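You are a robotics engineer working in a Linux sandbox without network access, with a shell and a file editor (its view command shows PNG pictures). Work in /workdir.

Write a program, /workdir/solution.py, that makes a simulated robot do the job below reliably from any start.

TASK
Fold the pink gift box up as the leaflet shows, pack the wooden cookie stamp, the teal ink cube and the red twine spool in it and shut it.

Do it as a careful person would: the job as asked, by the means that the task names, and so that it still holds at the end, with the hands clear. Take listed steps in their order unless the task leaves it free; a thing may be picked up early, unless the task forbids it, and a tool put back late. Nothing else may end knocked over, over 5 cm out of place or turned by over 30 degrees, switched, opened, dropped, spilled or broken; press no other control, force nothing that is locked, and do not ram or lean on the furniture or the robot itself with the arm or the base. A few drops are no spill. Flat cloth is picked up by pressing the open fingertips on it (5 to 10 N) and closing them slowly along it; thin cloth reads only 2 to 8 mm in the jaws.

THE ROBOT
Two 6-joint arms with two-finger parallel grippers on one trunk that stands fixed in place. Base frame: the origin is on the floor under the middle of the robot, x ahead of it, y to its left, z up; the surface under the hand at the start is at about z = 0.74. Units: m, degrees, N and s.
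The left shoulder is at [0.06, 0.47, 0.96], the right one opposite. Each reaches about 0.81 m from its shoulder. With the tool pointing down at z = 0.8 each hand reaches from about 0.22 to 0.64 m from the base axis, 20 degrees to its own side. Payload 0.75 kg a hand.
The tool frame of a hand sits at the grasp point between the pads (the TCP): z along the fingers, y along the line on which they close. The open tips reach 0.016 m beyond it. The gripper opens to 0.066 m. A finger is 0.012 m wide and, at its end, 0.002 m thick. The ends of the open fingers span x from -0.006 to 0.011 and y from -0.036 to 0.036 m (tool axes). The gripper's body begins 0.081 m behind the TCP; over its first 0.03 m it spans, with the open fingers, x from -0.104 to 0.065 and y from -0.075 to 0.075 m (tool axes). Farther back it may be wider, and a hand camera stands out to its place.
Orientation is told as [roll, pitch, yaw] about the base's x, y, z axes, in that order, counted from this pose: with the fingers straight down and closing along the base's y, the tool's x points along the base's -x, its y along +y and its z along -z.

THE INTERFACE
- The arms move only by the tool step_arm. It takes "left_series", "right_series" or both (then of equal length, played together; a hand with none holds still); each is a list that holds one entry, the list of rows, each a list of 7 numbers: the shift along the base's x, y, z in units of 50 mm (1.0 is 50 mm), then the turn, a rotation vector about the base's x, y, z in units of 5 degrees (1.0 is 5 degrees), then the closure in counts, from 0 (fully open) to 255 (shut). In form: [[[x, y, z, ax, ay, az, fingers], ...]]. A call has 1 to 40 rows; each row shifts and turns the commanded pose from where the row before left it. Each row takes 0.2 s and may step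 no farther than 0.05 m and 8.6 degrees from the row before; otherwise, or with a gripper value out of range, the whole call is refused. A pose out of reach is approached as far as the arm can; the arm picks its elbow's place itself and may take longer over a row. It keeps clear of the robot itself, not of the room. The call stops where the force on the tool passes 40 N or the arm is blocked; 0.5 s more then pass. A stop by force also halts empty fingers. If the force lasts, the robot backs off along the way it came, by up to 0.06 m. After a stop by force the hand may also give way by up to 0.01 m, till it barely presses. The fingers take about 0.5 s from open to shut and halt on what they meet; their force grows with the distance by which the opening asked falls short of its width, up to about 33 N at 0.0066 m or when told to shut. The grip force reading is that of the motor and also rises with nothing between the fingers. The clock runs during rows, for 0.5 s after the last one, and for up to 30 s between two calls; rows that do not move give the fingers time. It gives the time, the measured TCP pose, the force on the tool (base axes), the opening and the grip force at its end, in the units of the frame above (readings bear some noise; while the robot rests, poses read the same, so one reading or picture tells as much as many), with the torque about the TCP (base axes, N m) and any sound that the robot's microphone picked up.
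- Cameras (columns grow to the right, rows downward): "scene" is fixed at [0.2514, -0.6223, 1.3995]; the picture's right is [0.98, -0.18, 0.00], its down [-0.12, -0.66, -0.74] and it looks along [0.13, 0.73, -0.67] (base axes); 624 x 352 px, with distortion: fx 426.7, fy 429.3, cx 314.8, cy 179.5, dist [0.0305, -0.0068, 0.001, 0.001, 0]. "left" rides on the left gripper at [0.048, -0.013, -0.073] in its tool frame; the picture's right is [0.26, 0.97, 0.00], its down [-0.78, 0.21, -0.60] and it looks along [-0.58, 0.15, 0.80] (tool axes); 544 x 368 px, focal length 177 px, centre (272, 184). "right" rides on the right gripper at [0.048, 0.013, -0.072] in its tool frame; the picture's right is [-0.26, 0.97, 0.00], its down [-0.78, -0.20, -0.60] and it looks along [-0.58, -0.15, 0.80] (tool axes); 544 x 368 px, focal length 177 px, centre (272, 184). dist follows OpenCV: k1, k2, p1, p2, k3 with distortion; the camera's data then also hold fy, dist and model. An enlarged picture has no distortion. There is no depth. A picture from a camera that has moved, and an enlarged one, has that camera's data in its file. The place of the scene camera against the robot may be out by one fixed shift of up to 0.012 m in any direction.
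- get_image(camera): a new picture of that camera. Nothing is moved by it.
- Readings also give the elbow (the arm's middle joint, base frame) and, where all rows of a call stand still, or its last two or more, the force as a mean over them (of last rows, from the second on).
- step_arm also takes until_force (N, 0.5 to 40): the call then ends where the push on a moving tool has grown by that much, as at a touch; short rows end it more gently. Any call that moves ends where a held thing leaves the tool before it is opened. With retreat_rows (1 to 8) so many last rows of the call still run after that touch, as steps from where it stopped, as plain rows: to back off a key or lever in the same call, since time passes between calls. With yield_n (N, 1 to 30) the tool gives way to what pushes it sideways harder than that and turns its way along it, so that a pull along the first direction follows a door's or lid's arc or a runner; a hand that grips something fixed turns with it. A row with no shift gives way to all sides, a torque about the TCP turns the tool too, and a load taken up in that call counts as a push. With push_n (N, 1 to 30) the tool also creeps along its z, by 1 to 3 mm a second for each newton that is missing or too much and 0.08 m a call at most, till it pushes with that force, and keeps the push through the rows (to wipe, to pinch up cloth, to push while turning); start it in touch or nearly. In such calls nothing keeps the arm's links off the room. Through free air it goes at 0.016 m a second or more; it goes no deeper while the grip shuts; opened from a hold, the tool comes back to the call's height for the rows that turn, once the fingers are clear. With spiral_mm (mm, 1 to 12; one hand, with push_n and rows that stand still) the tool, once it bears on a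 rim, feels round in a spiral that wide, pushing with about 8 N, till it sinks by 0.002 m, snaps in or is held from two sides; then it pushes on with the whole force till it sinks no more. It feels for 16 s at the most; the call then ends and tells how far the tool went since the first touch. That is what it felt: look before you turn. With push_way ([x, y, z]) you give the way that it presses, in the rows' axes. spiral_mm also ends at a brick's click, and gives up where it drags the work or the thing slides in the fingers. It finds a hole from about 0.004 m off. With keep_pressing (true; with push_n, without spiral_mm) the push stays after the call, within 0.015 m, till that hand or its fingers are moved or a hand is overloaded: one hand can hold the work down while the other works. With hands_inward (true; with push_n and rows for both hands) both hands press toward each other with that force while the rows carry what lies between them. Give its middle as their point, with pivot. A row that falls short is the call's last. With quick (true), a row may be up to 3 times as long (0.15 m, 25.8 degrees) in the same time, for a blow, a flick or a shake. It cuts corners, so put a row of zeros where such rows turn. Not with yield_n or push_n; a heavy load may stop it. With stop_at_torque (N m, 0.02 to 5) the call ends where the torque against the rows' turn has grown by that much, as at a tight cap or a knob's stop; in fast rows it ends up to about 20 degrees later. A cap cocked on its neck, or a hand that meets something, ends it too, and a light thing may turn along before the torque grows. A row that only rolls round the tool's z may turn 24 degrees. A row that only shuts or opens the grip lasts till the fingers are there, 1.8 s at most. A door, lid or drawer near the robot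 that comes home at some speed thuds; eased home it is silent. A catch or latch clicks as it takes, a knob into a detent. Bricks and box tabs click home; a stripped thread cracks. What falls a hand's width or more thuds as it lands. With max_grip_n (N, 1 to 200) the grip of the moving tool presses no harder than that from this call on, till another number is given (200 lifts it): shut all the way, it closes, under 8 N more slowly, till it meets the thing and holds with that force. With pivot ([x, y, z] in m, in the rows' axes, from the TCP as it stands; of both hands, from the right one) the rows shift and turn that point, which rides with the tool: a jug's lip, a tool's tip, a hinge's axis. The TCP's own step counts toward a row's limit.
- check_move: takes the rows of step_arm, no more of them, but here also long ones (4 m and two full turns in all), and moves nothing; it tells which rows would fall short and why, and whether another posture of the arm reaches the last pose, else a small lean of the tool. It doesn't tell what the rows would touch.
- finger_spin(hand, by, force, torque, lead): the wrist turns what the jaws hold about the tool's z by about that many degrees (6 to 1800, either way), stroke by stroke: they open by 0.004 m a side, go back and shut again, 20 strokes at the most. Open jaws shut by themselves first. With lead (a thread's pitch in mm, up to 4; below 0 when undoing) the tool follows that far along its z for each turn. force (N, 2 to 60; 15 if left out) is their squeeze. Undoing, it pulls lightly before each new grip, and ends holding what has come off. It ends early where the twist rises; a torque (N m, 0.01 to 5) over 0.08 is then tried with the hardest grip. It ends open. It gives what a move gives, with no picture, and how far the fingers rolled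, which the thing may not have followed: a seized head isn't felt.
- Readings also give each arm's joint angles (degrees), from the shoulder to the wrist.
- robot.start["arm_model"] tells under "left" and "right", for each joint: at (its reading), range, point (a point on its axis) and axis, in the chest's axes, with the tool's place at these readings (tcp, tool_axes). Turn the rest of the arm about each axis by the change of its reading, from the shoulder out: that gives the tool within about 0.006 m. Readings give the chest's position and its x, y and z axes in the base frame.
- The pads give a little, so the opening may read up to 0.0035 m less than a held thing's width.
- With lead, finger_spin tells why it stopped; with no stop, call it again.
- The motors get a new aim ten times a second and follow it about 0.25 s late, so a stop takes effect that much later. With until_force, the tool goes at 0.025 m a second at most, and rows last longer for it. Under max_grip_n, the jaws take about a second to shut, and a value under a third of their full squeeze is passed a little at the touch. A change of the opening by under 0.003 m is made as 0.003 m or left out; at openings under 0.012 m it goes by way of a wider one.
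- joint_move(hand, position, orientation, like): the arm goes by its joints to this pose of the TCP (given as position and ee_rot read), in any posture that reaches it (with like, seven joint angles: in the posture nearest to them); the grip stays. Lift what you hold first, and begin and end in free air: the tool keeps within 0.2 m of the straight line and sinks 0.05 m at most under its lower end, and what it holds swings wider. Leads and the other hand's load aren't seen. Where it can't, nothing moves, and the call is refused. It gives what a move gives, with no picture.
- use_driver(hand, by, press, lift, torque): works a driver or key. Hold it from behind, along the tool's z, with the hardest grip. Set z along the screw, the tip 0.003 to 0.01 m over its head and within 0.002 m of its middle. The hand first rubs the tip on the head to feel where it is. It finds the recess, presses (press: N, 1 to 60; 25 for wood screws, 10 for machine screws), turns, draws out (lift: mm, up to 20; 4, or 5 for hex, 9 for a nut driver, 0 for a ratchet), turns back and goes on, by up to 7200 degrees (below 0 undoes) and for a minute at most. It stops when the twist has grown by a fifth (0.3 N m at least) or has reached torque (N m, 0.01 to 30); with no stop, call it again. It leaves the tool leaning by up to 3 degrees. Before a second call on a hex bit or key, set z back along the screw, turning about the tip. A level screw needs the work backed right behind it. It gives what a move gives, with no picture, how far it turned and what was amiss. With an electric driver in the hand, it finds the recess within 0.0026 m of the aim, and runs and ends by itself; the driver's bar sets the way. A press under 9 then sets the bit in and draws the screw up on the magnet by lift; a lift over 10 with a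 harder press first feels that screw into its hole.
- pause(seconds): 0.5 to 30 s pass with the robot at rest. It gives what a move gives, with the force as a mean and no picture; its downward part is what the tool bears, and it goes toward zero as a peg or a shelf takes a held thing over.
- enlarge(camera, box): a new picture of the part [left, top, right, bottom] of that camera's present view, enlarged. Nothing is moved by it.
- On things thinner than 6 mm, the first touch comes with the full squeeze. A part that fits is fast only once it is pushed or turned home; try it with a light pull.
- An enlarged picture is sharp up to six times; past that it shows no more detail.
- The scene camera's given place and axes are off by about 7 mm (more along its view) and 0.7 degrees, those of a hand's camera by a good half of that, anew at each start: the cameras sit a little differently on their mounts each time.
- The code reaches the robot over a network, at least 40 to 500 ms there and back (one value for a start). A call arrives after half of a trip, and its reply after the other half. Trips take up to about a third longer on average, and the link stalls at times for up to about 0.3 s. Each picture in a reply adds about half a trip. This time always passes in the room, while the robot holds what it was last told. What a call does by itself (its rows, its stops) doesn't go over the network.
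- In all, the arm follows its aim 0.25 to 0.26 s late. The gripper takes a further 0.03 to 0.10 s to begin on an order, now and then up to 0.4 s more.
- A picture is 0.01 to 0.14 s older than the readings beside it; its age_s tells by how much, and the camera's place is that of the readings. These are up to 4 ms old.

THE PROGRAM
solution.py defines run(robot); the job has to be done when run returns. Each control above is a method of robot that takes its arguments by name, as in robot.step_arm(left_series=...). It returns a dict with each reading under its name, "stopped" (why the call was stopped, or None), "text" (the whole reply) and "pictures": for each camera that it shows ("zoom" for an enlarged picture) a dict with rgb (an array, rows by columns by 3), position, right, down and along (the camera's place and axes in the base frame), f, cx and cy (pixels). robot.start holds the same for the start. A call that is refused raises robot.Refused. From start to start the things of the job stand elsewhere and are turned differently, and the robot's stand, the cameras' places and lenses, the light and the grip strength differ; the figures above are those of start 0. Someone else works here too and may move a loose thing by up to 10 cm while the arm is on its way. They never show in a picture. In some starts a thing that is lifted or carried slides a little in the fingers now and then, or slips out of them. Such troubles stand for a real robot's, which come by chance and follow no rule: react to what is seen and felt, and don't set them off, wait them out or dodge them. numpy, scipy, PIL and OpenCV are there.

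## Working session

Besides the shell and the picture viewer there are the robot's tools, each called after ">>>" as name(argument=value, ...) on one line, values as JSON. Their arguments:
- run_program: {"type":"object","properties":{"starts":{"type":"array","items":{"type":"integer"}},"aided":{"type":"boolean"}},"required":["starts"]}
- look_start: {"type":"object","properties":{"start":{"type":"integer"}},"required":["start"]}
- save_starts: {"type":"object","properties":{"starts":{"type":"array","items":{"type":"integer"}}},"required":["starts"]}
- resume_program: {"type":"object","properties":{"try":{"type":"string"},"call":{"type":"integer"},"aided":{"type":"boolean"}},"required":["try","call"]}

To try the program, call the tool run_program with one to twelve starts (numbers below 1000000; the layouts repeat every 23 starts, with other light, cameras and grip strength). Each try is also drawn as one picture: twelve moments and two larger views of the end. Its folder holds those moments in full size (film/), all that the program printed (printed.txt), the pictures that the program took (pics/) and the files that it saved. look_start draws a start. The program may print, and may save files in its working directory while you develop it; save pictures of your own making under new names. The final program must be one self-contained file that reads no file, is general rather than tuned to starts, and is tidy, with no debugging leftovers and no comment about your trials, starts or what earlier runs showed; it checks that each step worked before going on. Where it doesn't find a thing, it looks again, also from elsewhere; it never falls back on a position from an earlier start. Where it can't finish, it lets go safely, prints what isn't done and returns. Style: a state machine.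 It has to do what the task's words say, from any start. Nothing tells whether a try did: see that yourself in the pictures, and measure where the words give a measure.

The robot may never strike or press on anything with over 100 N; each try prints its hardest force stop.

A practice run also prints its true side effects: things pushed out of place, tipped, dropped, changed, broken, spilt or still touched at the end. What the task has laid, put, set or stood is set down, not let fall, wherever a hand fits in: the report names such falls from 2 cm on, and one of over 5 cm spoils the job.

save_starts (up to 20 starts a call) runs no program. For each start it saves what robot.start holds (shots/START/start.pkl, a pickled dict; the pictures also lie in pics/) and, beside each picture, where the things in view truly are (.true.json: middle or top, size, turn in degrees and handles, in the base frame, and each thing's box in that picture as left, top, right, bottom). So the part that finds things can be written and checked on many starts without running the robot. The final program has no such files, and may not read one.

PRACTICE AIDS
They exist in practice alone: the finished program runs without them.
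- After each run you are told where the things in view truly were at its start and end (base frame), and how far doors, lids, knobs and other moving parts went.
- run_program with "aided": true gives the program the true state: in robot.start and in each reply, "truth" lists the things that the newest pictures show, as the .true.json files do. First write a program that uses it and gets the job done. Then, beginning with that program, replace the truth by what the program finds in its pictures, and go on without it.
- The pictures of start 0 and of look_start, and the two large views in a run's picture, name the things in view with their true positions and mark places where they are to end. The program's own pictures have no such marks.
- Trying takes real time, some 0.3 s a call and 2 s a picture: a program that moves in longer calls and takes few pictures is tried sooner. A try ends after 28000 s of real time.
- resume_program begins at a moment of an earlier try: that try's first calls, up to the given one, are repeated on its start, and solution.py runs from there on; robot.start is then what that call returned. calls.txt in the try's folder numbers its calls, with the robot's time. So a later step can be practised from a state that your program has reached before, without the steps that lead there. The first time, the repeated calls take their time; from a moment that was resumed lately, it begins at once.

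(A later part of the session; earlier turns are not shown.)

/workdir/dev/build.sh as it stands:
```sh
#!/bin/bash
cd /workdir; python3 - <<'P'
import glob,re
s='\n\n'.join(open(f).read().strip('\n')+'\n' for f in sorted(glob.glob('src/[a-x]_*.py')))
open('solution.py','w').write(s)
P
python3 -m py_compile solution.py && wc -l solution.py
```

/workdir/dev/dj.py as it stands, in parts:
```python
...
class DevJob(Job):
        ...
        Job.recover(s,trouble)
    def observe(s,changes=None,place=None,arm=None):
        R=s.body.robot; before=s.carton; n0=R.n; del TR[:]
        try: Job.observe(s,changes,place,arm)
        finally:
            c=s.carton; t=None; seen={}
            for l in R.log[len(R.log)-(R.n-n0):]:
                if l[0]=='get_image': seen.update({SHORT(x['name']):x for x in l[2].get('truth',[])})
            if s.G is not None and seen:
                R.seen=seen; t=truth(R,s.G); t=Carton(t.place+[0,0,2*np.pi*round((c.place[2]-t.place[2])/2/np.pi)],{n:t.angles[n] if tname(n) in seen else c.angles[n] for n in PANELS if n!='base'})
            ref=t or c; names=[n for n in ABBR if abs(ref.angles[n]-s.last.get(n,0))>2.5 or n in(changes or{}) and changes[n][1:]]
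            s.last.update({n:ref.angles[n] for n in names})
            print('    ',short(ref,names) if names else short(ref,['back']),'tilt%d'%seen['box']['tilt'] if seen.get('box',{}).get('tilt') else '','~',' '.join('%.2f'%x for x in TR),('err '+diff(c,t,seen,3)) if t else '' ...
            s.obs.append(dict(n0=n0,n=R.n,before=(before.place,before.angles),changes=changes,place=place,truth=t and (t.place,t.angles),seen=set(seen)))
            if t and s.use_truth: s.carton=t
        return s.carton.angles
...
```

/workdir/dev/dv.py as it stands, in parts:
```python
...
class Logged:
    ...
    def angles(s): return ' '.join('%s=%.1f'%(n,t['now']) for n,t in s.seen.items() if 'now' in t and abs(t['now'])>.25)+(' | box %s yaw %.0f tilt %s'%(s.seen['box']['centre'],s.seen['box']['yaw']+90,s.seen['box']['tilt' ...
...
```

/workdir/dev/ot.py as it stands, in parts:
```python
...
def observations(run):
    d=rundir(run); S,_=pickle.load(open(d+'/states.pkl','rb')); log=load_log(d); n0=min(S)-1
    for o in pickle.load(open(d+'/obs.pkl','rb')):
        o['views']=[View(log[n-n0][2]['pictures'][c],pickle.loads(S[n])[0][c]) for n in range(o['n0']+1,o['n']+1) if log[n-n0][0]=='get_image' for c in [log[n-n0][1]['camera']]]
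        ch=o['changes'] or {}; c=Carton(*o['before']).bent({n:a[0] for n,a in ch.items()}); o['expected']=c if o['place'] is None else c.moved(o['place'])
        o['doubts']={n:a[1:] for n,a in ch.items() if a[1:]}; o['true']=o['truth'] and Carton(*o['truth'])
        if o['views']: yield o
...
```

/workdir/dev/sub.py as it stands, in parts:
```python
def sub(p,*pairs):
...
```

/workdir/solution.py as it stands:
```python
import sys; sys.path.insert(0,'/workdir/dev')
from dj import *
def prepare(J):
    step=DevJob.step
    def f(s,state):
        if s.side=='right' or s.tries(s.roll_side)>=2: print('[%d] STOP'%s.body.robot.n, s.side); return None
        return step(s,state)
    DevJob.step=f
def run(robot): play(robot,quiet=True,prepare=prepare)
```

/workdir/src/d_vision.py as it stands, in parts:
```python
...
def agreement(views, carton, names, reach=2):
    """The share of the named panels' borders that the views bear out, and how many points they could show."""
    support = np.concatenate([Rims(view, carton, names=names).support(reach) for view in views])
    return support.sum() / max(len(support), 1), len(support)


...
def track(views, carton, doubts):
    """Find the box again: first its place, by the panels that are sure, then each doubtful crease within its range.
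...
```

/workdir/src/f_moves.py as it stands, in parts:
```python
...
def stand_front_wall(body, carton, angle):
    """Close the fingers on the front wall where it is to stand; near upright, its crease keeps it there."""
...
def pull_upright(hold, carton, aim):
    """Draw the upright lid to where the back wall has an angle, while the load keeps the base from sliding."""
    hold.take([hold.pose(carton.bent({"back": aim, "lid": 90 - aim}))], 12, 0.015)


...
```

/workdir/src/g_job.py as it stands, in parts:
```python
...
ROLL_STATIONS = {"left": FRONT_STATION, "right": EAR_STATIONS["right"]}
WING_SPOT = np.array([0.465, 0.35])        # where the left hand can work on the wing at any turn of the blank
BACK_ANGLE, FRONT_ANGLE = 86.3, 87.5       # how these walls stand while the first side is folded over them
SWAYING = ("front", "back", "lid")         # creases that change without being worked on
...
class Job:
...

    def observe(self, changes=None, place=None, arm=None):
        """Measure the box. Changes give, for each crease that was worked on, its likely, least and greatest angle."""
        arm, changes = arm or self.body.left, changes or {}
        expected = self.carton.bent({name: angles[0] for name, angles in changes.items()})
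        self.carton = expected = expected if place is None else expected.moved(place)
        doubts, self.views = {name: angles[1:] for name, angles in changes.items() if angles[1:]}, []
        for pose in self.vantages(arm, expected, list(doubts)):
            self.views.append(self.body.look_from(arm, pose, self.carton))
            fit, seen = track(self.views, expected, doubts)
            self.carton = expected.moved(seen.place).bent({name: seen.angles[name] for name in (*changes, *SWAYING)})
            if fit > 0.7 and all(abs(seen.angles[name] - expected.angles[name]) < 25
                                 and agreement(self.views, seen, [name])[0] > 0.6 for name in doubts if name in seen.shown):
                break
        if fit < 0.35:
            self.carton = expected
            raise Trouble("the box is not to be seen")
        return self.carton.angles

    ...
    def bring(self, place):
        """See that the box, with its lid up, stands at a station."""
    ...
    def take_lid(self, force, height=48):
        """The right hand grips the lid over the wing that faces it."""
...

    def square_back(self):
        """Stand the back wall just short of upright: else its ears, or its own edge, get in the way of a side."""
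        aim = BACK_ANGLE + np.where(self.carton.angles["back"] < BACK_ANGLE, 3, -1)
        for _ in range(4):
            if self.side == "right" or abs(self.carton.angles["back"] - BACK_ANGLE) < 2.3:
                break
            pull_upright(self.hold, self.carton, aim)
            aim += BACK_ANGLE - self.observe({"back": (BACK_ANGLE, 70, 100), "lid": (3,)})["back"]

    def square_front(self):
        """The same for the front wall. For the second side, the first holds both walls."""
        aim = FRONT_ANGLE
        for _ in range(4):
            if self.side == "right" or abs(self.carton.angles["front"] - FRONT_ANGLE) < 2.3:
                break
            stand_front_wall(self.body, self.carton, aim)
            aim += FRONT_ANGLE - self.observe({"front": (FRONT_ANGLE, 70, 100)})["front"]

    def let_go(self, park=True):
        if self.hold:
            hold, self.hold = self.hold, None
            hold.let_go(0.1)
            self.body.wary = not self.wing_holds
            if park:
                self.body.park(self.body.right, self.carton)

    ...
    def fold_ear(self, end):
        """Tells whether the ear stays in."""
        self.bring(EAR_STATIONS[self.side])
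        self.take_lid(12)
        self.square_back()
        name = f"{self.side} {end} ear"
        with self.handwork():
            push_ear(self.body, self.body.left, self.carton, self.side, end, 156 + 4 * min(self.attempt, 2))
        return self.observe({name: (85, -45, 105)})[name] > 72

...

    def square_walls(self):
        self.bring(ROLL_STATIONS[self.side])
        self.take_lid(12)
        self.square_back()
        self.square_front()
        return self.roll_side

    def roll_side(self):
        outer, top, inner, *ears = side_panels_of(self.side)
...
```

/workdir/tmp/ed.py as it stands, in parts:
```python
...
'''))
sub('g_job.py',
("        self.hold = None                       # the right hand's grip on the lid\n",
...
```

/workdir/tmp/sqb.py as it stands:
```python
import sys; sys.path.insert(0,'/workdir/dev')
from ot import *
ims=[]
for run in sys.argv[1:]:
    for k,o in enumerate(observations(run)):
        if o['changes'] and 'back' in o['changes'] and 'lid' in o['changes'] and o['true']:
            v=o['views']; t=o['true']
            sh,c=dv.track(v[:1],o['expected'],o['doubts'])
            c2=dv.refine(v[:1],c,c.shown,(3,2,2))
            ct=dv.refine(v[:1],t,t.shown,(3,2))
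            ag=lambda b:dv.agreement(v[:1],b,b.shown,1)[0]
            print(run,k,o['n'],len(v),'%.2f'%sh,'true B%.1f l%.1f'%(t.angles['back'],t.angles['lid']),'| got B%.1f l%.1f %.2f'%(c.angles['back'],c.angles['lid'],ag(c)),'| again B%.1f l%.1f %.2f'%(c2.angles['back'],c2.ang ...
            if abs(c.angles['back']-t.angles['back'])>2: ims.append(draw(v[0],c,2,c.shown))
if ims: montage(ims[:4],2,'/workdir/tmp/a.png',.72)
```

```bash
cd /workdir && python3 tmp/sqb.py 96.5 96.18 96.21 96.20 96.92 96.93 96.96 96.99
```

```text
96.5 14 372 3 0.75 true B87.0 l2.6 | got B85.7 l5.0 0.75 | again B85.7 l5.0 0.76 | fromtrue B85.6 l4.9 0.97
96.18 9 255 3 0.98 true B86.3 l3.0 | got B84.6 l5.3 0.98 | again B84.5 l5.4 0.98 | fromtrue B84.5 l5.2 0.98
96.21 10 281 3 0.99 true B80.7 l9.5 | got B79.3 l11.4 0.99 | again B78.5 l12.2 0.99 | fromtrue B78.7 l12.2 0.99
96.21 11 291 3 0.97 true B84.6 l6.5 | got B83.5 l8.2 0.96 | again B83.3 l8.3 0.96 | fromtrue B83.2 l8.6 0.96
96.21 12 301 3 0.99 true B86.7 l4.8 | got B84.2 l5.9 0.99 | again B83.6 l7.0 0.99 | fromtrue B83.9 l6.7 0.99
96.21 17 359 3 0.95 true B83.9 l7.1 | got B83.8 l7.0 0.94 | again B83.5 l7.3 0.94 | fromtrue B83.4 l7.4 0.94
96.21 18 363 1 0.83 true B85.6 l5.7 | got B96.3 l2.9 0.83 | again B96.4 l2.7 0.83 | fromtrue B89.0 l5.7 0.79
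96.21 19 373 3 0.94 true B77.3 l12.2 | got B81.0 l6.9 0.93 | again B79.7 l8.8 0.93 | fromtrue B77.4 l12.1 0.94
96.21 20 383 3 0.80 true B85.0 l5.7 | got B90.4 l4.2 0.77 | again B88.7 l3.7 0.81 | fromtrue B84.6 l5.9 0.95
96.20 10 271 3 0.98 true B82.1 l6.9 | got B81.1 l9.1 0.99 | again B80.6 l9.6 0.99 | fromtrue B80.7 l9.4 0.99
96.20 11 281 3 0.99 true B84.7 l4.9 | got B82.3 l7.0 0.98 | again B82.0 l8.8 0.97 | fromtrue B82.2 l8.2 0.98
96.20 12 291 3 0.98 true B89.8 l0.3 | got B88.1 l3.2 0.98 | again B88.2 l2.9 0.98 | fromtrue B88.3 l2.5 0.98
96.20 14 313 3 0.96 true B83.1 l5.5 | got B83.6 l4.9 0.95 | again B83.6 l4.7 0.95 | fromtrue B83.1 l5.7 0.95
96.20 15 323 3 0.97 true B82.7 l6.1 | got B81.3 l6.8 0.95 | again B80.9 l8.6 0.95 | fromtrue B80.9 l8.3 0.96
96.20 16 333 3 0.98 true B85.0 l4.4 | got B83.6 l6.2 0.97 | again B83.2 l6.5 0.97 | fromtrue B83.3 l6.3 0.98
96.20 17 343 3 0.93 true B87.0 l2.7 | got B84.4 l0.7 0.92 | again B84.5 l-0.6 0.90 | fromtrue B85.4 l4.2 0.92
96.92 10 265 3 0.98 true B85.9 l3.2 | got B84.8 l5.7 0.98 | again B84.7 l6.0 0.98 | fromtrue B84.8 l5.6 0.98
96.93 10 285 3 0.99 true B87.2 l2.4 | got B85.8 l4.6 0.98 | again B85.8 l4.6 0.98 | fromtrue B85.9 l4.4 0.98
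96.96 13 315 3 0.98 true B86.9 l2.7 | got B85.8 l5.1 0.98 | again B85.8 l5.1 0.98 | fromtrue B85.8 l4.9 0.98
96.99 10 274 3 0.99 true B85.7 l3.7 | got B84.4 l6.1 0.98 | again B84.2 l6.3 0.98 | fromtrue B84.4 l6.1 0.99
```

```bash
cd /workdir && cat > tmp/sqb.py <<'E'
import sys; sys.path.insert(0,'/workdir/dev')
from ot import *
for run in sys.argv[1:]:
    for k,o in enumerate(observations(run)):
        ch=o['changes'] or {}
        if o['true'] and ('back' in ch and 'lid' in ch or list(ch)==['front'] and ch['front'][1]==70):
            v=o['views']; t=o['true']
            sh,c=dv.track(v,o['expected'],o['doubts'])
            print(run,k,o['n'],len(v),list(o['doubts']),'%.2f'%sh,'true B%.1f l%.1f F%.1f'%(t.angles['back'],t.angles['lid'],t.angles['front']),'| err B%+.1f l%+.1f F%+.1f'%tuple(c.angles[n]-t.angles[n] for n in('back','lid','front')), ['%.2f/%d'%dv.agreement(v,c,[n]) for n in o['doubts']])
E
python3 tmp/sqb.py 96.5 96.18 96.21 96.20 96.92 96.93 96.96 96.99
```

```text
96.5 14 372 3 ['back'] 0.98 true B87.0 l2.6 F90.4 | err B-2.0 l+2.9 F+0.4 ['0.07/3']
96.5 19 429 1 ['front'] 0.97 true B90.7 l-0.4 F84.0 | err B-1.9 l+0.5 F+0.8 ['1.00/43']
96.5 20 440 1 ['front'] 0.97 true B90.7 l-0.4 F86.6 | err B-1.7 l+0.3 F-0.4 ['0.99/60']
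96.18 9 255 3 ['back'] 0.99 true B86.3 l3.0 F91.5 | err B-2.2 l+2.1 F-0.1 ['0.01/3']
96.18 14 314 1 ['front'] 0.95 true B88.9 l1.0 F86.4 | err B-1.2 l+2.0 F+0.2 ['1.00/41']
96.21 10 281 3 ['back'] 0.99 true B80.7 l9.5 F92.1 | err B-2.2 l+2.3 F-0.4 ['0.00/0']
96.21 11 291 3 ['back'] 0.99 true B84.6 l6.5 F92.1 | err B-1.6 l+1.8 F-0.4 ['0.08/1']
96.21 12 301 3 ['back'] 0.99 true B86.7 l4.8 F92.1 | err B-1.7 l+2.1 F-0.4 ['0.00/3']
96.21 17 359 3 ['back'] 0.96 true B83.9 l7.1 F83.5 | err B-0.0 l-0.2 F-0.7 ['0.50/4']
96.21 18 363 1 ['back'] 0.83 true B85.6 l5.7 F83.5 | err B+10.7 l-2.8 F+0.3 ['0.88/32']
96.21 19 373 3 ['back'] 0.95 true B77.3 l12.2 F83.5 | err B+0.2 l-0.5 F-0.8 ['0.00/4']
96.21 20 383 3 ['back'] 0.96 true B85.0 l5.7 F83.5 | err B-0.5 l+0.3 F-0.5 ['0.40/5']
96.21 21 395 1 ['front'] 0.97 true B85.1 l5.6 F88.6 | err B-1.1 l+1.1 F-0.0 ['1.00/34']
96.20 10 271 3 ['back'] 0.99 true B82.1 l6.9 F91.2 | err B-2.1 l+2.5 F-0.0 ['0.00/0']
96.20 11 281 3 ['back'] 0.98 true B84.7 l4.9 F91.2 | err B-1.7 l+2.8 F+0.0 ['0.07/3']
96.20 12 291 3 ['back'] 0.98 true B89.8 l0.3 F91.2 | err B-1.7 l+3.0 F+0.1 ['0.26/3']
96.20 14 313 3 ['back'] 0.95 true B83.1 l5.5 F91.1 | err B-0.3 l+1.0 F-0.1 ['0.00/3']
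96.20 15 323 3 ['back'] 0.96 true B82.7 l6.1 F91.1 | err B-1.1 l+1.8 F+0.1 ['0.00/0']
96.20 16 333 3 ['back'] 0.96 true B85.0 l4.4 F91.1 | err B-1.4 l+1.7 F+0.0 ['0.00/2']
96.20 17 343 3 ['back'] 0.94 true B87.0 l2.7 F91.1 | err B-0.8 l+1.6 F+0.0 ['0.00/1']
96.20 21 387 1 ['front'] 0.99 true B84.6 l4.7 F86.2 | err B-0.3 l-0.4 F-0.6 ['1.00/37']
96.92 10 265 3 ['back'] 0.98 true B85.9 l3.2 F91.9 | err B-0.9 l+1.6 F-0.4 ['0.17/5']
96.92 15 327 1 ['front'] 0.85 true B87.3 l2.1 F86.3 | err B-1.3 l+1.0 F+0.2 ['1.00/32']
96.93 10 285 3 ['back'] 0.97 true B87.2 l2.4 F91.1 | err B-1.8 l+2.2 F+0.1 ['0.00/3']
96.93 15 339 1 ['front'] 0.85 true B87.0 l2.8 F85.6 | err B-0.9 l+0.6 F-0.2 ['1.00/36']
96.96 13 315 3 ['back'] 0.96 true B86.9 l2.7 F90.7 | err B-1.1 l+2.3 F-0.1 ['0.00/3']
96.96 18 374 1 ['front'] 0.84 true B87.1 l2.1 F86.1 | err B-0.5 l+0.6 F-0.0 ['1.00/43']
96.99 10 274 3 ['back'] 0.97 true B85.7 l3.7 F90.1 | err B-1.2 l+2.1 F-0.1 ['0.04/3']
96.99 15 332 1 ['front'] 0.87 true B86.1 l3.3 F83.8 | err B+0.0 l-0.0 F-0.0 ['1.00/42']
96.99 16 340 1 ['front'] 0.99 true B85.8 l3.6 F87.5 | err B+0.8 l-0.6 F+0.5 ['0.99/72']
```

```bash
cd /workdir && cat dev/sub.py; python3 - <<'E'
import sys; sys.path.insert(0,'dev')
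from sub import sub
sub('g_job.py',
 ('def observe(self, changes=None, place=None, arm=None):','def observe(self, changes=None, place=None, arm=None, hasty=True):'),
 ('''            if fit > 0.7 and all(abs(seen.angles[name] - expected.angles[name]) < 25
                                 and agreement(self.views, seen, [name])[0] > 0.6 for name in doubts if name in seen.shown):
                break
''','''            shown = [name for name in doubts if name in seen.shown]
            if hasty and fit > 0.7 and all(abs(seen.angles[name] - expected.angles[name]) < 25
                                           and agreement(self.views, seen, [name])[0] > 0.6 for name in shown):
                break
'''),
 (('    def square_back(self):','    def let_go(self, park=True):'),'''    def square_back(self):
        """Stand the back wall just short of upright: else its ears, or its own edge, get in the way of a side."""
        def error():
            return self.observe({"back": (BACK_ANGLE, 70, 100), "lid": (3,)}, hasty=False)["back"] - BACK_ANGLE

        off = error()
        aim = BACK_ANGLE + (3 if off < 0 else -1)
        for _ in range(4):
            if abs(off) < 2:
                break
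            pull_upright(self.hold, self.carton, aim)
            off = error()
            aim -= off

    def square_front(self):
        """The same for the front wall."""
        aim = FRONT_ANGLE
        for _ in range(4):
            if abs(self.carton.angles["front"] - FRONT_ANGLE) < 2:
                break
            stand_front_wall(self.body, self.carton, aim)
            aim += FRONT_ANGLE - self.observe({"front": (FRONT_ANGLE, 70, 100)})["front"]

'''),
 ('''        self.take_lid(12)
        self.square_back()
        name =''','''        self.take_lid(12)
        if self.side == "left":
            self.square_back()
        name ='''),
 ('''    def square_walls(self):
        self.bring(ROLL_STATIONS[self.side])
        self.take_lid(12)
        self.square_back()
        self.square_front()
''','''    def square_walls(self):
        """For the second side, the first holds the front and back walls square."""
        self.bring(ROLL_STATIONS[self.side])
        self.take_lid(12)
        if self.side == "left":
            self.square_back()
            self.square_front()
'''),
 ('BACK_ANGLE, FRONT_ANGLE = 86.3, 87.5 ','BACK_ANGLE, FRONT_ANGLE = 86.0, 87.5 '))
E
sed -n '/def square_back/,/def let_go/p' src/g_job.py; sed -i 's/def observe(s,changes=None,place=None,arm=None):/def observe(s,changes=None,place=None,arm=None,hasty=True):/; s/try: Job.observe(s,changes,place,arm)/try: Job.observe(s,changes,place,arm,hasty)/' dev/dj.py
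```

```text
def sub(p,*pairs):
    p='/workdir/src/'+p if '/' not in p else p; s=open(p).read()
    for a,b in pairs:
        if isinstance(a,tuple):
            i=s.index(a[0]); j=s.index(a[1],i) if a[1] else len(s); s=s[:i]+b+s[j:]
        else:
            assert s.count(a)==1,(p,a,s.count(a)); s=s.replace(a,b)
    open(p,'w').write(s)
    def square_back(self):
        """Stand the back wall just short of upright: else its ears, or its own edge, get in the way of a side."""
        def error():
            return self.observe({"back": (BACK_ANGLE, 70, 100), "lid": (3,)}, hasty=False)["back"] - BACK_ANGLE

        off = error()
        aim = BACK_ANGLE + (3 if off < 0 else -1)
        for _ in range(4):
            if abs(off) < 2:
                break
            pull_upright(self.hold, self.carton, aim)
            off = error()
            aim -= off

    def square_front(self):
        """The same for the front wall."""
        aim = FRONT_ANGLE
        for _ in range(4):
            if abs(self.carton.angles["front"] - FRONT_ANGLE) < 2:
                break
            stand_front_wall(self.body, self.carton, aim)
            aim += FRONT_ANGLE - self.observe({"front": (FRONT_ANGLE, 70, 100)})["front"]

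    def let_go(self, park=True):
```

```bash
cd /workdir && python3 dev/dry.py 16 2>&1 | grep -v "^  " | tail -32 | tr '\n' ' '; bash dev/build.sh && cp solution.py keep/solution_097.py && rm -rf keep/src_097 && cp -r src keep/src_097
```

```text
[58 107s] lay_out [70 124s] lay_out [70 124s] crease_wing [87 153s] raise_back [112 213s] crease_front [141 260s] crease_front [158 284s] erect_front [181 329s] set_front [193 361s] fold_back_ear [217 420s] fold_front_ear [238 466s] curl_side [251 501s] square_walls [274 537s] roll_side [298 584s] fold_back_ear [327 644s] fold_front_ear [335 665s] curl_side [347 695s] square_walls [347 695s] roll_side [356 708s] fetch_item [374 743s] stow_item [392 772s] fetch_item [410 807s] stow_item [428 838s] fetch_item [446 872s] stow_item [464 905s] crease_tuck [498 959s] fold_right_wing [512 981s] fold_left_wing [525 1003s] shut_lid [551 1051s] check_lid [554 1056s] check_lid Not done: the lid is down, but a flap sticks out. [558 1064s] end, real 56s 2427 solution.py
```

>>> run_program(starts=[101,102,103,104,105,106,107,108,109,110,111,112])

```text
start 101: the program ran to its end; ended at 1595 s after 741 calls; force stops 0; side effects: none; picture: runs/097_start101/film.png
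truly, at the start (base frame, m): pink gift box middle [0.387, 0.175, 0.741], turned -71.0 degrees; wooden cookie stamp middle [0.571, -0.324, 0.753], turned 14.0 degrees; pink gift box inside top [0.391, 0.176, 0.743], turned -71.0 degrees; teal ink cube middle [0.553, -0.251, 0.753], turned 14.0 degrees; red twine spool middle [0.534, -0.178, 0.753], turned 14.0 degrees; pink gift box front wall middle [0.302, 0.146, 0.741], turned to 0.0 degrees (shut 90.0, open 0.0); pink gift box right front ear middle [0.341, 0.036, 0.741], turned to -0.0 degrees (shut 90.0, open 0.0); pink gift box right outer wall middle [0.428, 0.057, 0.741], turned to -0.0 degrees (shut 90.0, open 0.0); pink gift box right wall top middle [0.439, 0.024, 0.741], turned to 0.0 degrees (shut 90.0, open 0.0); pink gift box left front ear middle [0.265, 0.256, 0.741], turned to -0.0 degrees (shut 90.0, open 0.0); narrow kit tray middle [0.553, -0.251, 0.745], turned 14.0 degrees; pink gift box back wall middle [0.473, 0.205, 0.741], turned to -0.0 degrees (shut 90.0, open 0.0); pink gift box left outer wall middle [0.347, 0.293, 0.741], turned to -0.0 degrees (shut 90.0, open 0.0); pink gift box right inner wall middle [0.45, -0.008, 0.741], turned to 0.0 degrees (shut 90.0, open 0.0); pink gift box right back ear middle [0.509, 0.094, 0.741], turned to 0.0 degrees (shut 90.0, open 0.0); pink gift box left wall top middle [0.335, 0.326, 0.741], turned to 0.0 degrees (shut 90.0, open 0.0)
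truly, at the end (base frame, m): pink gift box middle [0.365, 0.219, 0.741], turned 81.0 degrees; pink gift box right wall top middle [0.378, 0.308, 0.805], turned to 80.2 degrees (shut 90.0, open 0.0); pink gift box right outer wall middle [0.379, 0.311, 0.773], turned to 89.6 degrees (shut 90.0, open 0.0); pink gift box right inner wall middle [0.378, 0.304, 0.775], turned to 99.0 degrees (shut 90.0, open 0.0); pink gift box lid middle [0.364, 0.219, 0.802], turned to 91.5 degrees (shut 90.0, open 0.0); pink gift box back wall middle [0.307, 0.228, 0.773], turned to 90.8 degrees (shut 90.0, open 0.0); pink gift box front wall middle [0.423, 0.21, 0.773], turned to 89.4 degrees (shut 90.0, open 0.0); pink gift box left wall top middle [0.351, 0.13, 0.805], turned to 80.6 degrees (shut 90.0, open 0.0); pink gift box left inner wall middle [0.352, 0.134, 0.775], turned to 98.7 degrees (shut 90.0, open 0.0); pink gift box left outer wall middle [0.351, 0.127, 0.773], turned to 89.6 degrees (shut 90.0, open 0.0); narrow kit tray middle [0.552, -0.251, 0.745], turned 14.0 degrees
truly, parts that move: pink gift box front wall turns from 90 (shut) to 0 (open) degrees: 0 at the start, 0 to 153.6 on the way, 89.4 at the end; pink gift box right front ear turns from 90 (shut) to 0 (open) degrees: -0 at the start, -48.9 to 151.3 on the way, 89.5 at the end; pink gift box right outer wall turns from 90 (shut) to 0 (open) degrees: -0 at the start, -0 to 90.4 on the way, 89.6 at the end; pink gift box right wall top turns from 90 (shut) to 0 (open) degrees: 0 at the start, -0.2 to 99.6 on the way, 80.2 at the end; pink gift box left front ear turns from 90 (shut) to 0 (open) degrees: -0 at the start, -48.9 to 140.3 on the way, 89.5 at the end; pink gift box back wall turns from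 90 (shut) to 0 (open) degrees: -0 at the start, -0.1 to 91.2 on the way, 90.8 at the end; pink gift box left outer wall turns from 90 (shut) to 0 (open) degrees: -0 at the start, -3.7 to 90.4 on the way, 89.6 at the end; pink gift box right inner wall turns from 90 (shut) to 0 (open) degrees: 0 at the start, 0 to 111.3 on the way, 99 at the end
The box is packed and shut.

start 102: the program ran to its end; ended at 1436 s after 744 calls; force stops 0; side effects: none; picture: runs/097_start102/film.png
truly, at the start (base frame, m): pink gift box middle [0.348, 0.214, 0.741], turned -71.0 degrees; wooden cookie stamp middle [0.472, -0.227, 0.753], turned 97.0 degrees; pink gift box inside top [0.351, 0.216, 0.743], turned -71.0 degrees; teal ink cube middle [0.398, -0.236, 0.753], turned 97.0 degrees; red twine spool middle [0.323, -0.245, 0.753], turned 97.0 degrees; pink gift box right front ear middle [0.301, 0.076, 0.741], turned to -0.0 degrees (shut 90.0, open 0.0); narrow kit tray middle [0.398, -0.236, 0.745], turned 97.0 degrees; pink gift box front wall middle [0.262, 0.185, 0.741], turned to 0.0 degrees (shut 90.0, open 0.0); pink gift box right outer wall middle [0.388, 0.096, 0.741], turned to -0.0 degrees (shut 90.0, open 0.0); pink gift box right wall top middle [0.399, 0.063, 0.741], turned to 0.0 degrees (shut 90.0, open 0.0); pink gift box right inner wall middle [0.41, 0.03, 0.741], turned to 0.0 degrees (shut 90.0, open 0.0); pink gift box right back ear middle [0.47, 0.133, 0.741], turned to 0.0 degrees (shut 90.0, open 0.0); pink gift box left front ear middle [0.226, 0.296, 0.741], turned to -0.0 degrees (shut 90.0, open 0.0); pink gift box back wall middle [0.434, 0.243, 0.741], turned to -0.0 degrees (shut 90.0, open 0.0); pink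 gift box left outer wall middle [0.307, 0.333, 0.741], turned to -0.0 degrees (shut 90.0, open 0.0); pink gift box left wall top middle [0.296, 0.366, 0.741], turned to 0.0 degrees (shut 90.0, open 0.0)
truly, at the end (base frame, m): pink gift box right wall top middle [0.384, 0.311, 0.805], turned to 84.0 degrees (shut 90.0, open 0.0); pink gift box right outer wall middle [0.384, 0.314, 0.773], turned to 89.6 degrees (shut 90.0, open 0.0); pink gift box right lid wing middle [0.381, 0.298, 0.779], turned to 103.3 degrees (shut 90.0, open 0.0); pink gift box right inner wall middle [0.384, 0.307, 0.774], turned to 95.3 degrees (shut 90.0, open 0.0); pink gift box lid middle [0.372, 0.222, 0.802], turned to 91.5 degrees (shut 90.0, open 0.0); narrow kit tray middle [0.397, -0.236, 0.745], turned 97.0 degrees; pink gift box back wall middle [0.315, 0.229, 0.773], turned to 90.8 degrees (shut 90.0, open 0.0); pink gift box front wall middle [0.432, 0.214, 0.773], turned to 89.3 degrees (shut 90.0, open 0.0); pink gift box left wall top middle [0.361, 0.132, 0.805], turned to 81.6 degrees (shut 90.0, open 0.0); pink gift box left inner wall middle [0.362, 0.136, 0.774], turned to 97.7 degrees (shut 90.0, open 0.0); pink gift box left outer wall middle [0.361, 0.129, 0.773], turned to 89.6 degrees (shut 90.0, open 0.0)
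truly, parts that move: pink gift box right front ear turns from 90 (shut) to 0 (open) degrees: -0 at the start, -26.8 to 143.2 on the way, 89.5 at the end; pink gift box front wall turns from 90 (shut) to 0 (open) degrees: 0 at the start, 0 to 154.7 on the way, 89.3 at the end; pink gift box right outer wall turns from 90 (shut) to 0 (open) degrees: -0 at the start, -0 to 90.5 on the way, 89.6 at the end; pink gift box right wall top turns from 90 (shut) to 0 (open) degrees: 0 at the start, -0.3 to 99.3 on the way, 84 at the end; pink gift box right inner wall turns from 90 (shut) to 0 (open) degrees: 0 at the start, 0 to 113.6 on the way, 95.3 at the end; pink gift box right back ear turns from 90 (shut) to 0 (open) degrees: 0 at the start, -1.9 to 152.2 on the way, 89.5 at the end; pink gift box left front ear turns from 90 (shut) to 0 (open) degrees: -0 at the start, -52.5 to 140.4 on the way, 89.5 at the end; pink gift box back wall turns from 90 (shut) to 0 (open) degrees: -0 at the start, -0 to 91.2 on the way, 90.8 at the end
The box is packed and shut.

start 103: the program ran to its end; ended at 1573 s after 787 calls; force stops 0; side effects: none; picture: runs/097_start103/film.png
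truly, at the start (base frame, m): pink gift box middle [0.273, 0.188, 0.741], turned -60.0 degrees; wooden cookie stamp middle [0.409, -0.237, 0.753], turned -63.0 degrees; pink gift box inside top [0.276, 0.19, 0.743], turned -60.0 degrees; teal ink cube middle [0.476, -0.203, 0.753], turned -63.0 degrees; red twine spool middle [0.543, -0.169, 0.753], turned -63.0 degrees; pink gift box right back ear middle [0.408, 0.132, 0.741], turned to 0.0 degrees (shut 90.0, open 0.0); pink gift box back wall middle [0.351, 0.233, 0.741], turned to -0.0 degrees (shut 90.0, open 0.0); pink gift box right outer wall middle [0.335, 0.08, 0.741], turned to -0.0 degrees (shut 90.0, open 0.0); pink gift box right lid wing middle [0.481, 0.187, 0.741], turned to 0.0 degrees (shut 90.0, open 0.0); pink gift box lid middle [0.428, 0.278, 0.741], turned to -0.0 degrees (shut 90.0, open 0.0); pink gift box right wall top middle [0.353, 0.05, 0.741], turned to 0.0 degrees (shut 90.0, open 0.0); pink gift box right inner wall middle [0.37, 0.02, 0.741], turned to 0.0 degrees (shut 90.0, open 0.0); pink gift box right front ear middle [0.254, 0.043, 0.741], turned to -0.0 degrees (shut 90.0, open 0.0); pink gift box left back ear middle [0.292, 0.333, 0.741], turned to 0.0 degrees (shut 90.0, open 0.0); pink gift box front wall middle [0.195, 0.143, 0.741], turned to 0.0 degrees (shut 90.0, open 0.0); pink gift box tuck flap middle [0.502, 0.321, 0.741], turned to -0.0 degrees (shut 90.0, open 0.0)
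truly, at the end (base frame, m): pink gift box right wall top middle [0.377, 0.31, 0.805], turned to 81.1 degrees (shut 90.0, open 0.0); pink gift box right outer wall middle [0.377, 0.313, 0.773], turned to 89.6 degrees (shut 90.0, open 0.0); pink gift box right lid wing middle [0.374, 0.297, 0.779], turned to 103.3 degrees (shut 90.0, open 0.0); pink gift box lid middle [0.365, 0.22, 0.802], turned to 91.5 degrees (shut 90.0, open 0.0); pink gift box back wall middle [0.308, 0.227, 0.773], turned to 90.8 degrees (shut 90.0, open 0.0); pink gift box front wall middle [0.425, 0.213, 0.773], turned to 89.4 degrees (shut 90.0, open 0.0); narrow kit tray middle [0.476, -0.203, 0.745], turned -63.0 degrees; pink gift box left wall top middle [0.355, 0.131, 0.805], turned to 80.9 degrees (shut 90.0, open 0.0); pink gift box left inner wall middle [0.355, 0.135, 0.775], turned to 98.3 degrees (shut 90.0, open 0.0); pink gift box left outer wall middle [0.355, 0.128, 0.773], turned to 89.6 degrees (shut 90.0, open 0.0)
truly, parts that move: pink gift box right back ear turns from 90 (shut) to 0 (open) degrees: 0 at the start, -1.1 to 152.9 on the way, 89.5 at the end; pink gift box back wall turns from 90 (shut) to 0 (open) degrees: -0 at the start, -0 to 91.2 on the way, 90.8 at the end; pink gift box right outer wall turns from 90 (shut) to 0 (open) degrees: -0 at the start, -0.1 to 90.4 on the way, 89.6 at the end; pink gift box right lid wing turns from 90 (shut) to 0 (open) degrees: 0 at the start, -0.2 to 172 on the way, 103.3 at the end; pink gift box lid turns from 90 (shut) to 0 (open) degrees: -0 at the start, -1.6 to 91.5 on the way, 91.5 at the end; pink gift box right wall top turns from 90 (shut) to 0 (open) degrees: 0 at the start, -0.3 to 99.7 on the way, 81.1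 at the end; pink gift box right inner wall turns from 90 (shut) to 0 (open) degrees: 0 at the start, 0 to 101.1 on the way, 98.1 at the end; pink gift box right front ear turns from 90 (shut) to 0 (open) degrees: -0 at the start, -45.8 to 145.5 on the way, 89.5 at the end
The box is packed and shut.

start 104: the program ran to its end; ended at 1773 s after 769 calls; force stops 0; side effects: none; picture: runs/097_start104/film.png
truly, at the start (base frame, m): pink gift box middle [0.322, 0.173, 0.741], turned -59.0 degrees; wooden cookie stamp middle [0.501, -0.157, 0.753], turned 132.0 degrees; pink gift box inside top [0.325, 0.175, 0.743], turned -59.0 degrees; teal ink cube middle [0.446, -0.207, 0.753], turned 132.0 degrees; red twine spool middle [0.39, -0.257, 0.753], turned 132.0 degrees; narrow kit tray middle [0.446, -0.207, 0.745], turned 132.0 degrees; pink gift box front wall middle [0.245, 0.126, 0.741], turned to 0.0 degrees (shut 90.0, open 0.0); pink gift box back wall middle [0.399, 0.22, 0.741], turned to -0.0 degrees (shut 90.0, open 0.0); pink gift box right outer wall middle [0.387, 0.066, 0.741], turned to -0.0 degrees (shut 90.0, open 0.0); pink gift box right front ear middle [0.306, 0.027, 0.741], turned to -0.0 degrees (shut 90.0, open 0.0); pink gift box right inner wall middle [0.423, 0.007, 0.741], turned to 0.0 degrees (shut 90.0, open 0.0); pink gift box right wall top middle [0.405, 0.036, 0.741], turned to 0.0 degrees (shut 90.0, open 0.0); pink gift box right back ear middle [0.458, 0.12, 0.741], turned to 0.0 degrees (shut 90.0, open 0.0); pink gift box left outer wall middle [0.257, 0.279, 0.741], turned to -0.0 degrees (shut 90.0, open 0.0); pink gift box left front ear middle [0.185, 0.225, 0.741], turned to -0.0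 degrees (shut 90.0, open 0.0); pink gift box left back ear middle [0.337, 0.318, 0.741], turned to 0.0 degrees (shut 90.0, open 0.0)
truly, at the end (base frame, m): pink gift box right wall top middle [0.378, 0.308, 0.805], turned to 80.6 degrees (shut 90.0, open 0.0); pink gift box right lid wing middle [0.375, 0.295, 0.779], turned to 103.3 degrees (shut 90.0, open 0.0); pink gift box right outer wall middle [0.379, 0.311, 0.773], turned to 89.6 degrees (shut 90.0, open 0.0); pink gift box right inner wall middle [0.378, 0.304, 0.775], turned to 98.6 degrees (shut 90.0, open 0.0); pink gift box lid middle [0.364, 0.219, 0.802], turned to 91.5 degrees (shut 90.0, open 0.0); pink gift box back wall middle [0.307, 0.228, 0.773], turned to 90.8 degrees (shut 90.0, open 0.0); narrow kit tray middle [0.446, -0.208, 0.745], turned 132.0 degrees; pink gift box tuck flap middle [0.42, 0.21, 0.772], turned to 88.1 degrees (shut 90.0, open 0.0); pink gift box front wall middle [0.423, 0.21, 0.773], turned to 89.4 degrees (shut 90.0, open 0.0); pink gift box left wall top middle [0.351, 0.13, 0.805], turned to 81.1 degrees (shut 90.0, open 0.0); pink gift box left inner wall middle [0.351, 0.134, 0.775], turned to 98.1 degrees (shut 90.0, open 0.0); pink gift box left outer wall middle [0.35, 0.127, 0.773], turned to 89.6 degrees (shut 90.0, open 0.0)
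truly, parts that move: pink gift box front wall turns from 90 (shut) to 0 (open) degrees: 0 at the start, 0 to 152.4 on the way, 89.4 at the end; pink gift box back wall turns from 90 (shut) to 0 (open) degrees: -0 at the start, -0 to 91.2 on the way, 90.8 at the end; pink gift box right outer wall turns from 90 (shut) to 0 (open) degrees: -0 at the start, -7.6 to 90.4 on the way, 89.6 at the end; pink gift box right front ear turns from 90 (shut) to 0 (open) degrees: -0 at the start, -44.6 to 149.3 on the way, 89.5 at the end; pink gift box right inner wall turns from 90 (shut) to 0 (open) degrees: 0 at the start, 0 to 110.1 on the way, 98.6 at the end; pink gift box right wall top turns from 90 (shut) to 0 (open) degrees: 0 at the start, -0.3 to 99.7 on the way, 80.6 at the end; pink gift box right back ear turns from 90 (shut) to 0 (open) degrees: 0 at the start, 0 to 149.4 on the way, 89.5 at the end; pink gift box left outer wall turns from 90 (shut) to 0 (open) degrees: -0 at the start, -0 to 90.5 on the way, 89.6 at the end
The box is packed and shut.

start 105: the program ran to its end; ended at 1433 s after 742 calls; force stops 0; side effects: none; picture: runs/097_start105/film.png
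truly, at the start (base frame, m): pink gift box middle [0.37, 0.134, 0.741], turned -61.0 degrees; wooden cookie stamp middle [0.403, -0.183, 0.753], turned -64.0 degrees; pink gift box inside top [0.373, 0.136, 0.743], turned -61.0 degrees; teal ink cube middle [0.471, -0.15, 0.753], turned -64.0 degrees; red twine spool middle [0.538, -0.118, 0.753], turned -64.0 degrees; narrow kit tray middle [0.471, -0.15, 0.745], turned -64.0 degrees; pink gift box left outer wall middle [0.309, 0.243, 0.741], turned to -0.0 degrees (shut 90.0, open 0.0); pink gift box back wall middle [0.449, 0.179, 0.741], turned to -0.0 degrees (shut 90.0, open 0.0); pink gift box left back ear middle [0.391, 0.279, 0.741], turned to 0.0 degrees (shut 90.0, open 0.0); pink gift box left wall top middle [0.292, 0.274, 0.741], turned to 0.0 degrees (shut 90.0, open 0.0); pink gift box front wall middle [0.291, 0.09, 0.741], turned to 0.0 degrees (shut 90.0, open 0.0); pink gift box left front ear middle [0.235, 0.192, 0.741], turned to -0.0 degrees (shut 90.0, open 0.0); pink gift box right front ear middle [0.349, -0.011, 0.741], turned to -0.0 degrees (shut 90.0, open 0.0); pink gift box left inner wall middle [0.275, 0.304, 0.741], turned to 0.0 degrees (shut 90.0, open 0.0); pink gift box right inner wall middle [0.465, -0.035, 0.741], turned to 0.0 degrees (shut 90.0, open 0.0); pink gift box left lid wing middle [0.476, 0.314, 0.741], turned to 0.0 degrees (shut 90.0, open 0.0)
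truly, at the end (base frame, m): pink gift box middle [0.376, 0.207, 0.741], turned 77.0 degrees; pink gift box right wall top middle [0.396, 0.295, 0.805], turned to 80.5 degrees (shut 90.0, open 0.0); pink gift box right outer wall middle [0.397, 0.298, 0.773], turned to 89.6 degrees (shut 90.0, open 0.0); pink gift box right inner wall middle [0.395, 0.291, 0.775], turned to 98.8 degrees (shut 90.0, open 0.0); pink gift box lid middle [0.375, 0.207, 0.802], turned to 91.5 degrees (shut 90.0, open 0.0); pink gift box back wall middle [0.319, 0.22, 0.773], turned to 90.8 degrees (shut 90.0, open 0.0); pink gift box front wall middle [0.434, 0.194, 0.773], turned to 89.4 degrees (shut 90.0, open 0.0); pink gift box left wall top middle [0.356, 0.119, 0.805], turned to 81.0 degrees (shut 90.0, open 0.0); narrow kit tray middle [0.471, -0.151, 0.745], turned -64.0 degrees; pink gift box left outer wall middle [0.355, 0.116, 0.773], turned to 89.6 degrees (shut 90.0, open 0.0)
truly, parts that move: pink gift box left outer wall turns from 90 (shut) to 0 (open) degrees: -0 at the start, -1.6 to 90.8 on the way, 89.6 at the end; pink gift box back wall turns from 90 (shut) to 0 (open) degrees: -0 at the start, -0 to 91.2 on the way, 90.8 at the end; pink gift box left back ear turns from 90 (shut) to 0 (open) degrees: 0 at the start, -0.4 to 167.4 on the way, 89.5 at the end; pink gift box left wall top turns from 90 (shut) to 0 (open) degrees: 0 at the start, 0 to 99 on the way, 81 at the end; pink gift box front wall turns from 90 (shut) to 0 (open) degrees: 0 at the start, 0 to 155.1 on the way, 89.4 at the end; pink gift box left front ear turns from 90 (shut) to 0 (open) degrees: -0 at the start, -53.8 to 140.7 on the way, 89.5 at the end; pink gift box right front ear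 turns from 90 (shut) to 0 (open) degrees: -0 at the start, -53.8 to 139 on the way, 89.5 at the end; pink gift box left inner wall turns from 90 (shut) to 0 (open) degrees: 0 at the start, 0 to 110 on the way, 98.3 at the end
The box is packed and shut.

start 106: the program ran to its end; ended at 1479 s after 756 calls; force stops 0; side effects: none; picture: runs/097_start106/film.png
truly, at the start (base frame, m): pink gift box middle [0.318, 0.168, 0.741], turned -100.0 degrees; wooden cookie stamp middle [0.483, -0.255, 0.753], turned 5.0 degrees; pink gift box inside top [0.322, 0.167, 0.743], turned -100.0 degrees; teal ink cube middle [0.477, -0.18, 0.753], turned 5.0 degrees; red twine spool middle [0.471, -0.105, 0.753], turned 5.0 degrees; pink gift box right inner wall middle [0.284, -0.023, 0.741], turned to 0.0 degrees (shut 90.0, open 0.0); pink gift box right outer wall middle [0.296, 0.045, 0.741], turned to -0.0 degrees (shut 90.0, open 0.0); pink gift box right front ear middle [0.21, 0.069, 0.741], turned to -0.0 degrees (shut 90.0, open 0.0); pink gift box right wall top middle [0.29, 0.011, 0.741], turned to 0.0 degrees (shut 90.0, open 0.0); pink gift box front wall middle [0.229, 0.184, 0.741], turned to 0.0 degrees (shut 90.0, open 0.0); narrow kit tray middle [0.477, -0.18, 0.745], turned 5.0 degrees; pink gift box right back ear middle [0.385, 0.038, 0.741], turned to 0.0 degrees (shut 90.0, open 0.0); pink gift box back wall middle [0.407, 0.152, 0.741], turned to -0.0 degrees (shut 90.0, open 0.0); pink gift box right lid wing middle [0.477, 0.032, 0.741], turned to 0.0 degrees (shut 90.0, open 0.0); pink gift box left front ear middle [0.251, 0.298, 0.741], turned to -0.0 degrees (shut 90.0, open 0.0); pink gift box left outer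 wall middle [0.34, 0.291, 0.741], turned to -0.0 degrees (shut 90.0, open 0.0)
truly, at the end (base frame, m): pink gift box right wall top middle [0.381, 0.313, 0.805], turned to 80.8 degrees (shut 90.0, open 0.0); pink gift box right lid wing middle [0.379, 0.3, 0.779], turned to 103.3 degrees (shut 90.0, open 0.0); pink gift box right outer wall middle [0.382, 0.316, 0.773], turned to 89.6 degrees (shut 90.0, open 0.0); pink gift box right inner wall middle [0.381, 0.309, 0.775], turned to 98.5 degrees (shut 90.0, open 0.0); pink gift box lid middle [0.37, 0.223, 0.802], turned to 91.4 degrees (shut 90.0, open 0.0); pink gift box back wall middle [0.312, 0.23, 0.773], turned to 90.9 degrees (shut 90.0, open 0.0); pink gift box front wall middle [0.429, 0.216, 0.773], turned to 89.3 degrees (shut 90.0, open 0.0); narrow kit tray middle [0.478, -0.18, 0.745], turned 5.0 degrees; pink gift box left wall top middle [0.359, 0.134, 0.805], turned to 81.3 degrees (shut 90.0, open 0.0); pink gift box left inner wall middle [0.36, 0.138, 0.775], turned to 98.0 degrees (shut 90.0, open 0.0); pink gift box left outer wall middle [0.359, 0.131, 0.773], turned to 89.6 degrees (shut 90.0, open 0.0)
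truly, parts that move: pink gift box right inner wall turns from 90 (shut) to 0 (open) degrees: 0 at the start, 0 to 104.2 on the way, 98.5 at the end; pink gift box right outer wall turns from 90 (shut) to 0 (open) degrees: -0 at the start, -0 to 90.4 on the way, 89.6 at the end; pink gift box right front ear turns from 90 (shut) to 0 (open) degrees: -0 at the start, -53 to 142.6 on the way, 89.5 at the end; pink gift box right wall top turns from 90 (shut) to 0 (open) degrees: 0 at the start, -0.3 to 99.7 on the way, 80.8 at the end; pink gift box front wall turns from 90 (shut) to 0 (open) degrees: 0 at the start, 0 to 154.8 on the way, 89.3 at the end; pink gift box right back ear turns from 90 (shut) to 0 (open) degrees: 0 at the start, -1.6 to 154.9 on the way, 89.5 at the end; pink gift box back wall turns from 90 (shut) to 0 (open) degrees: -0 at the start, -0 to 91.2 on the way, 90.9 at the end; pink gift box right lid wing turns from 90 (shut) to 0 (open) degrees: 0 at the start, 0 to 172 on the way, 103.3 at the end
The box is packed and shut.

start 107: the program ran to its end; ended at 1624 s after 751 calls; force stops 0; side effects: none; picture: runs/097_start107/film.png
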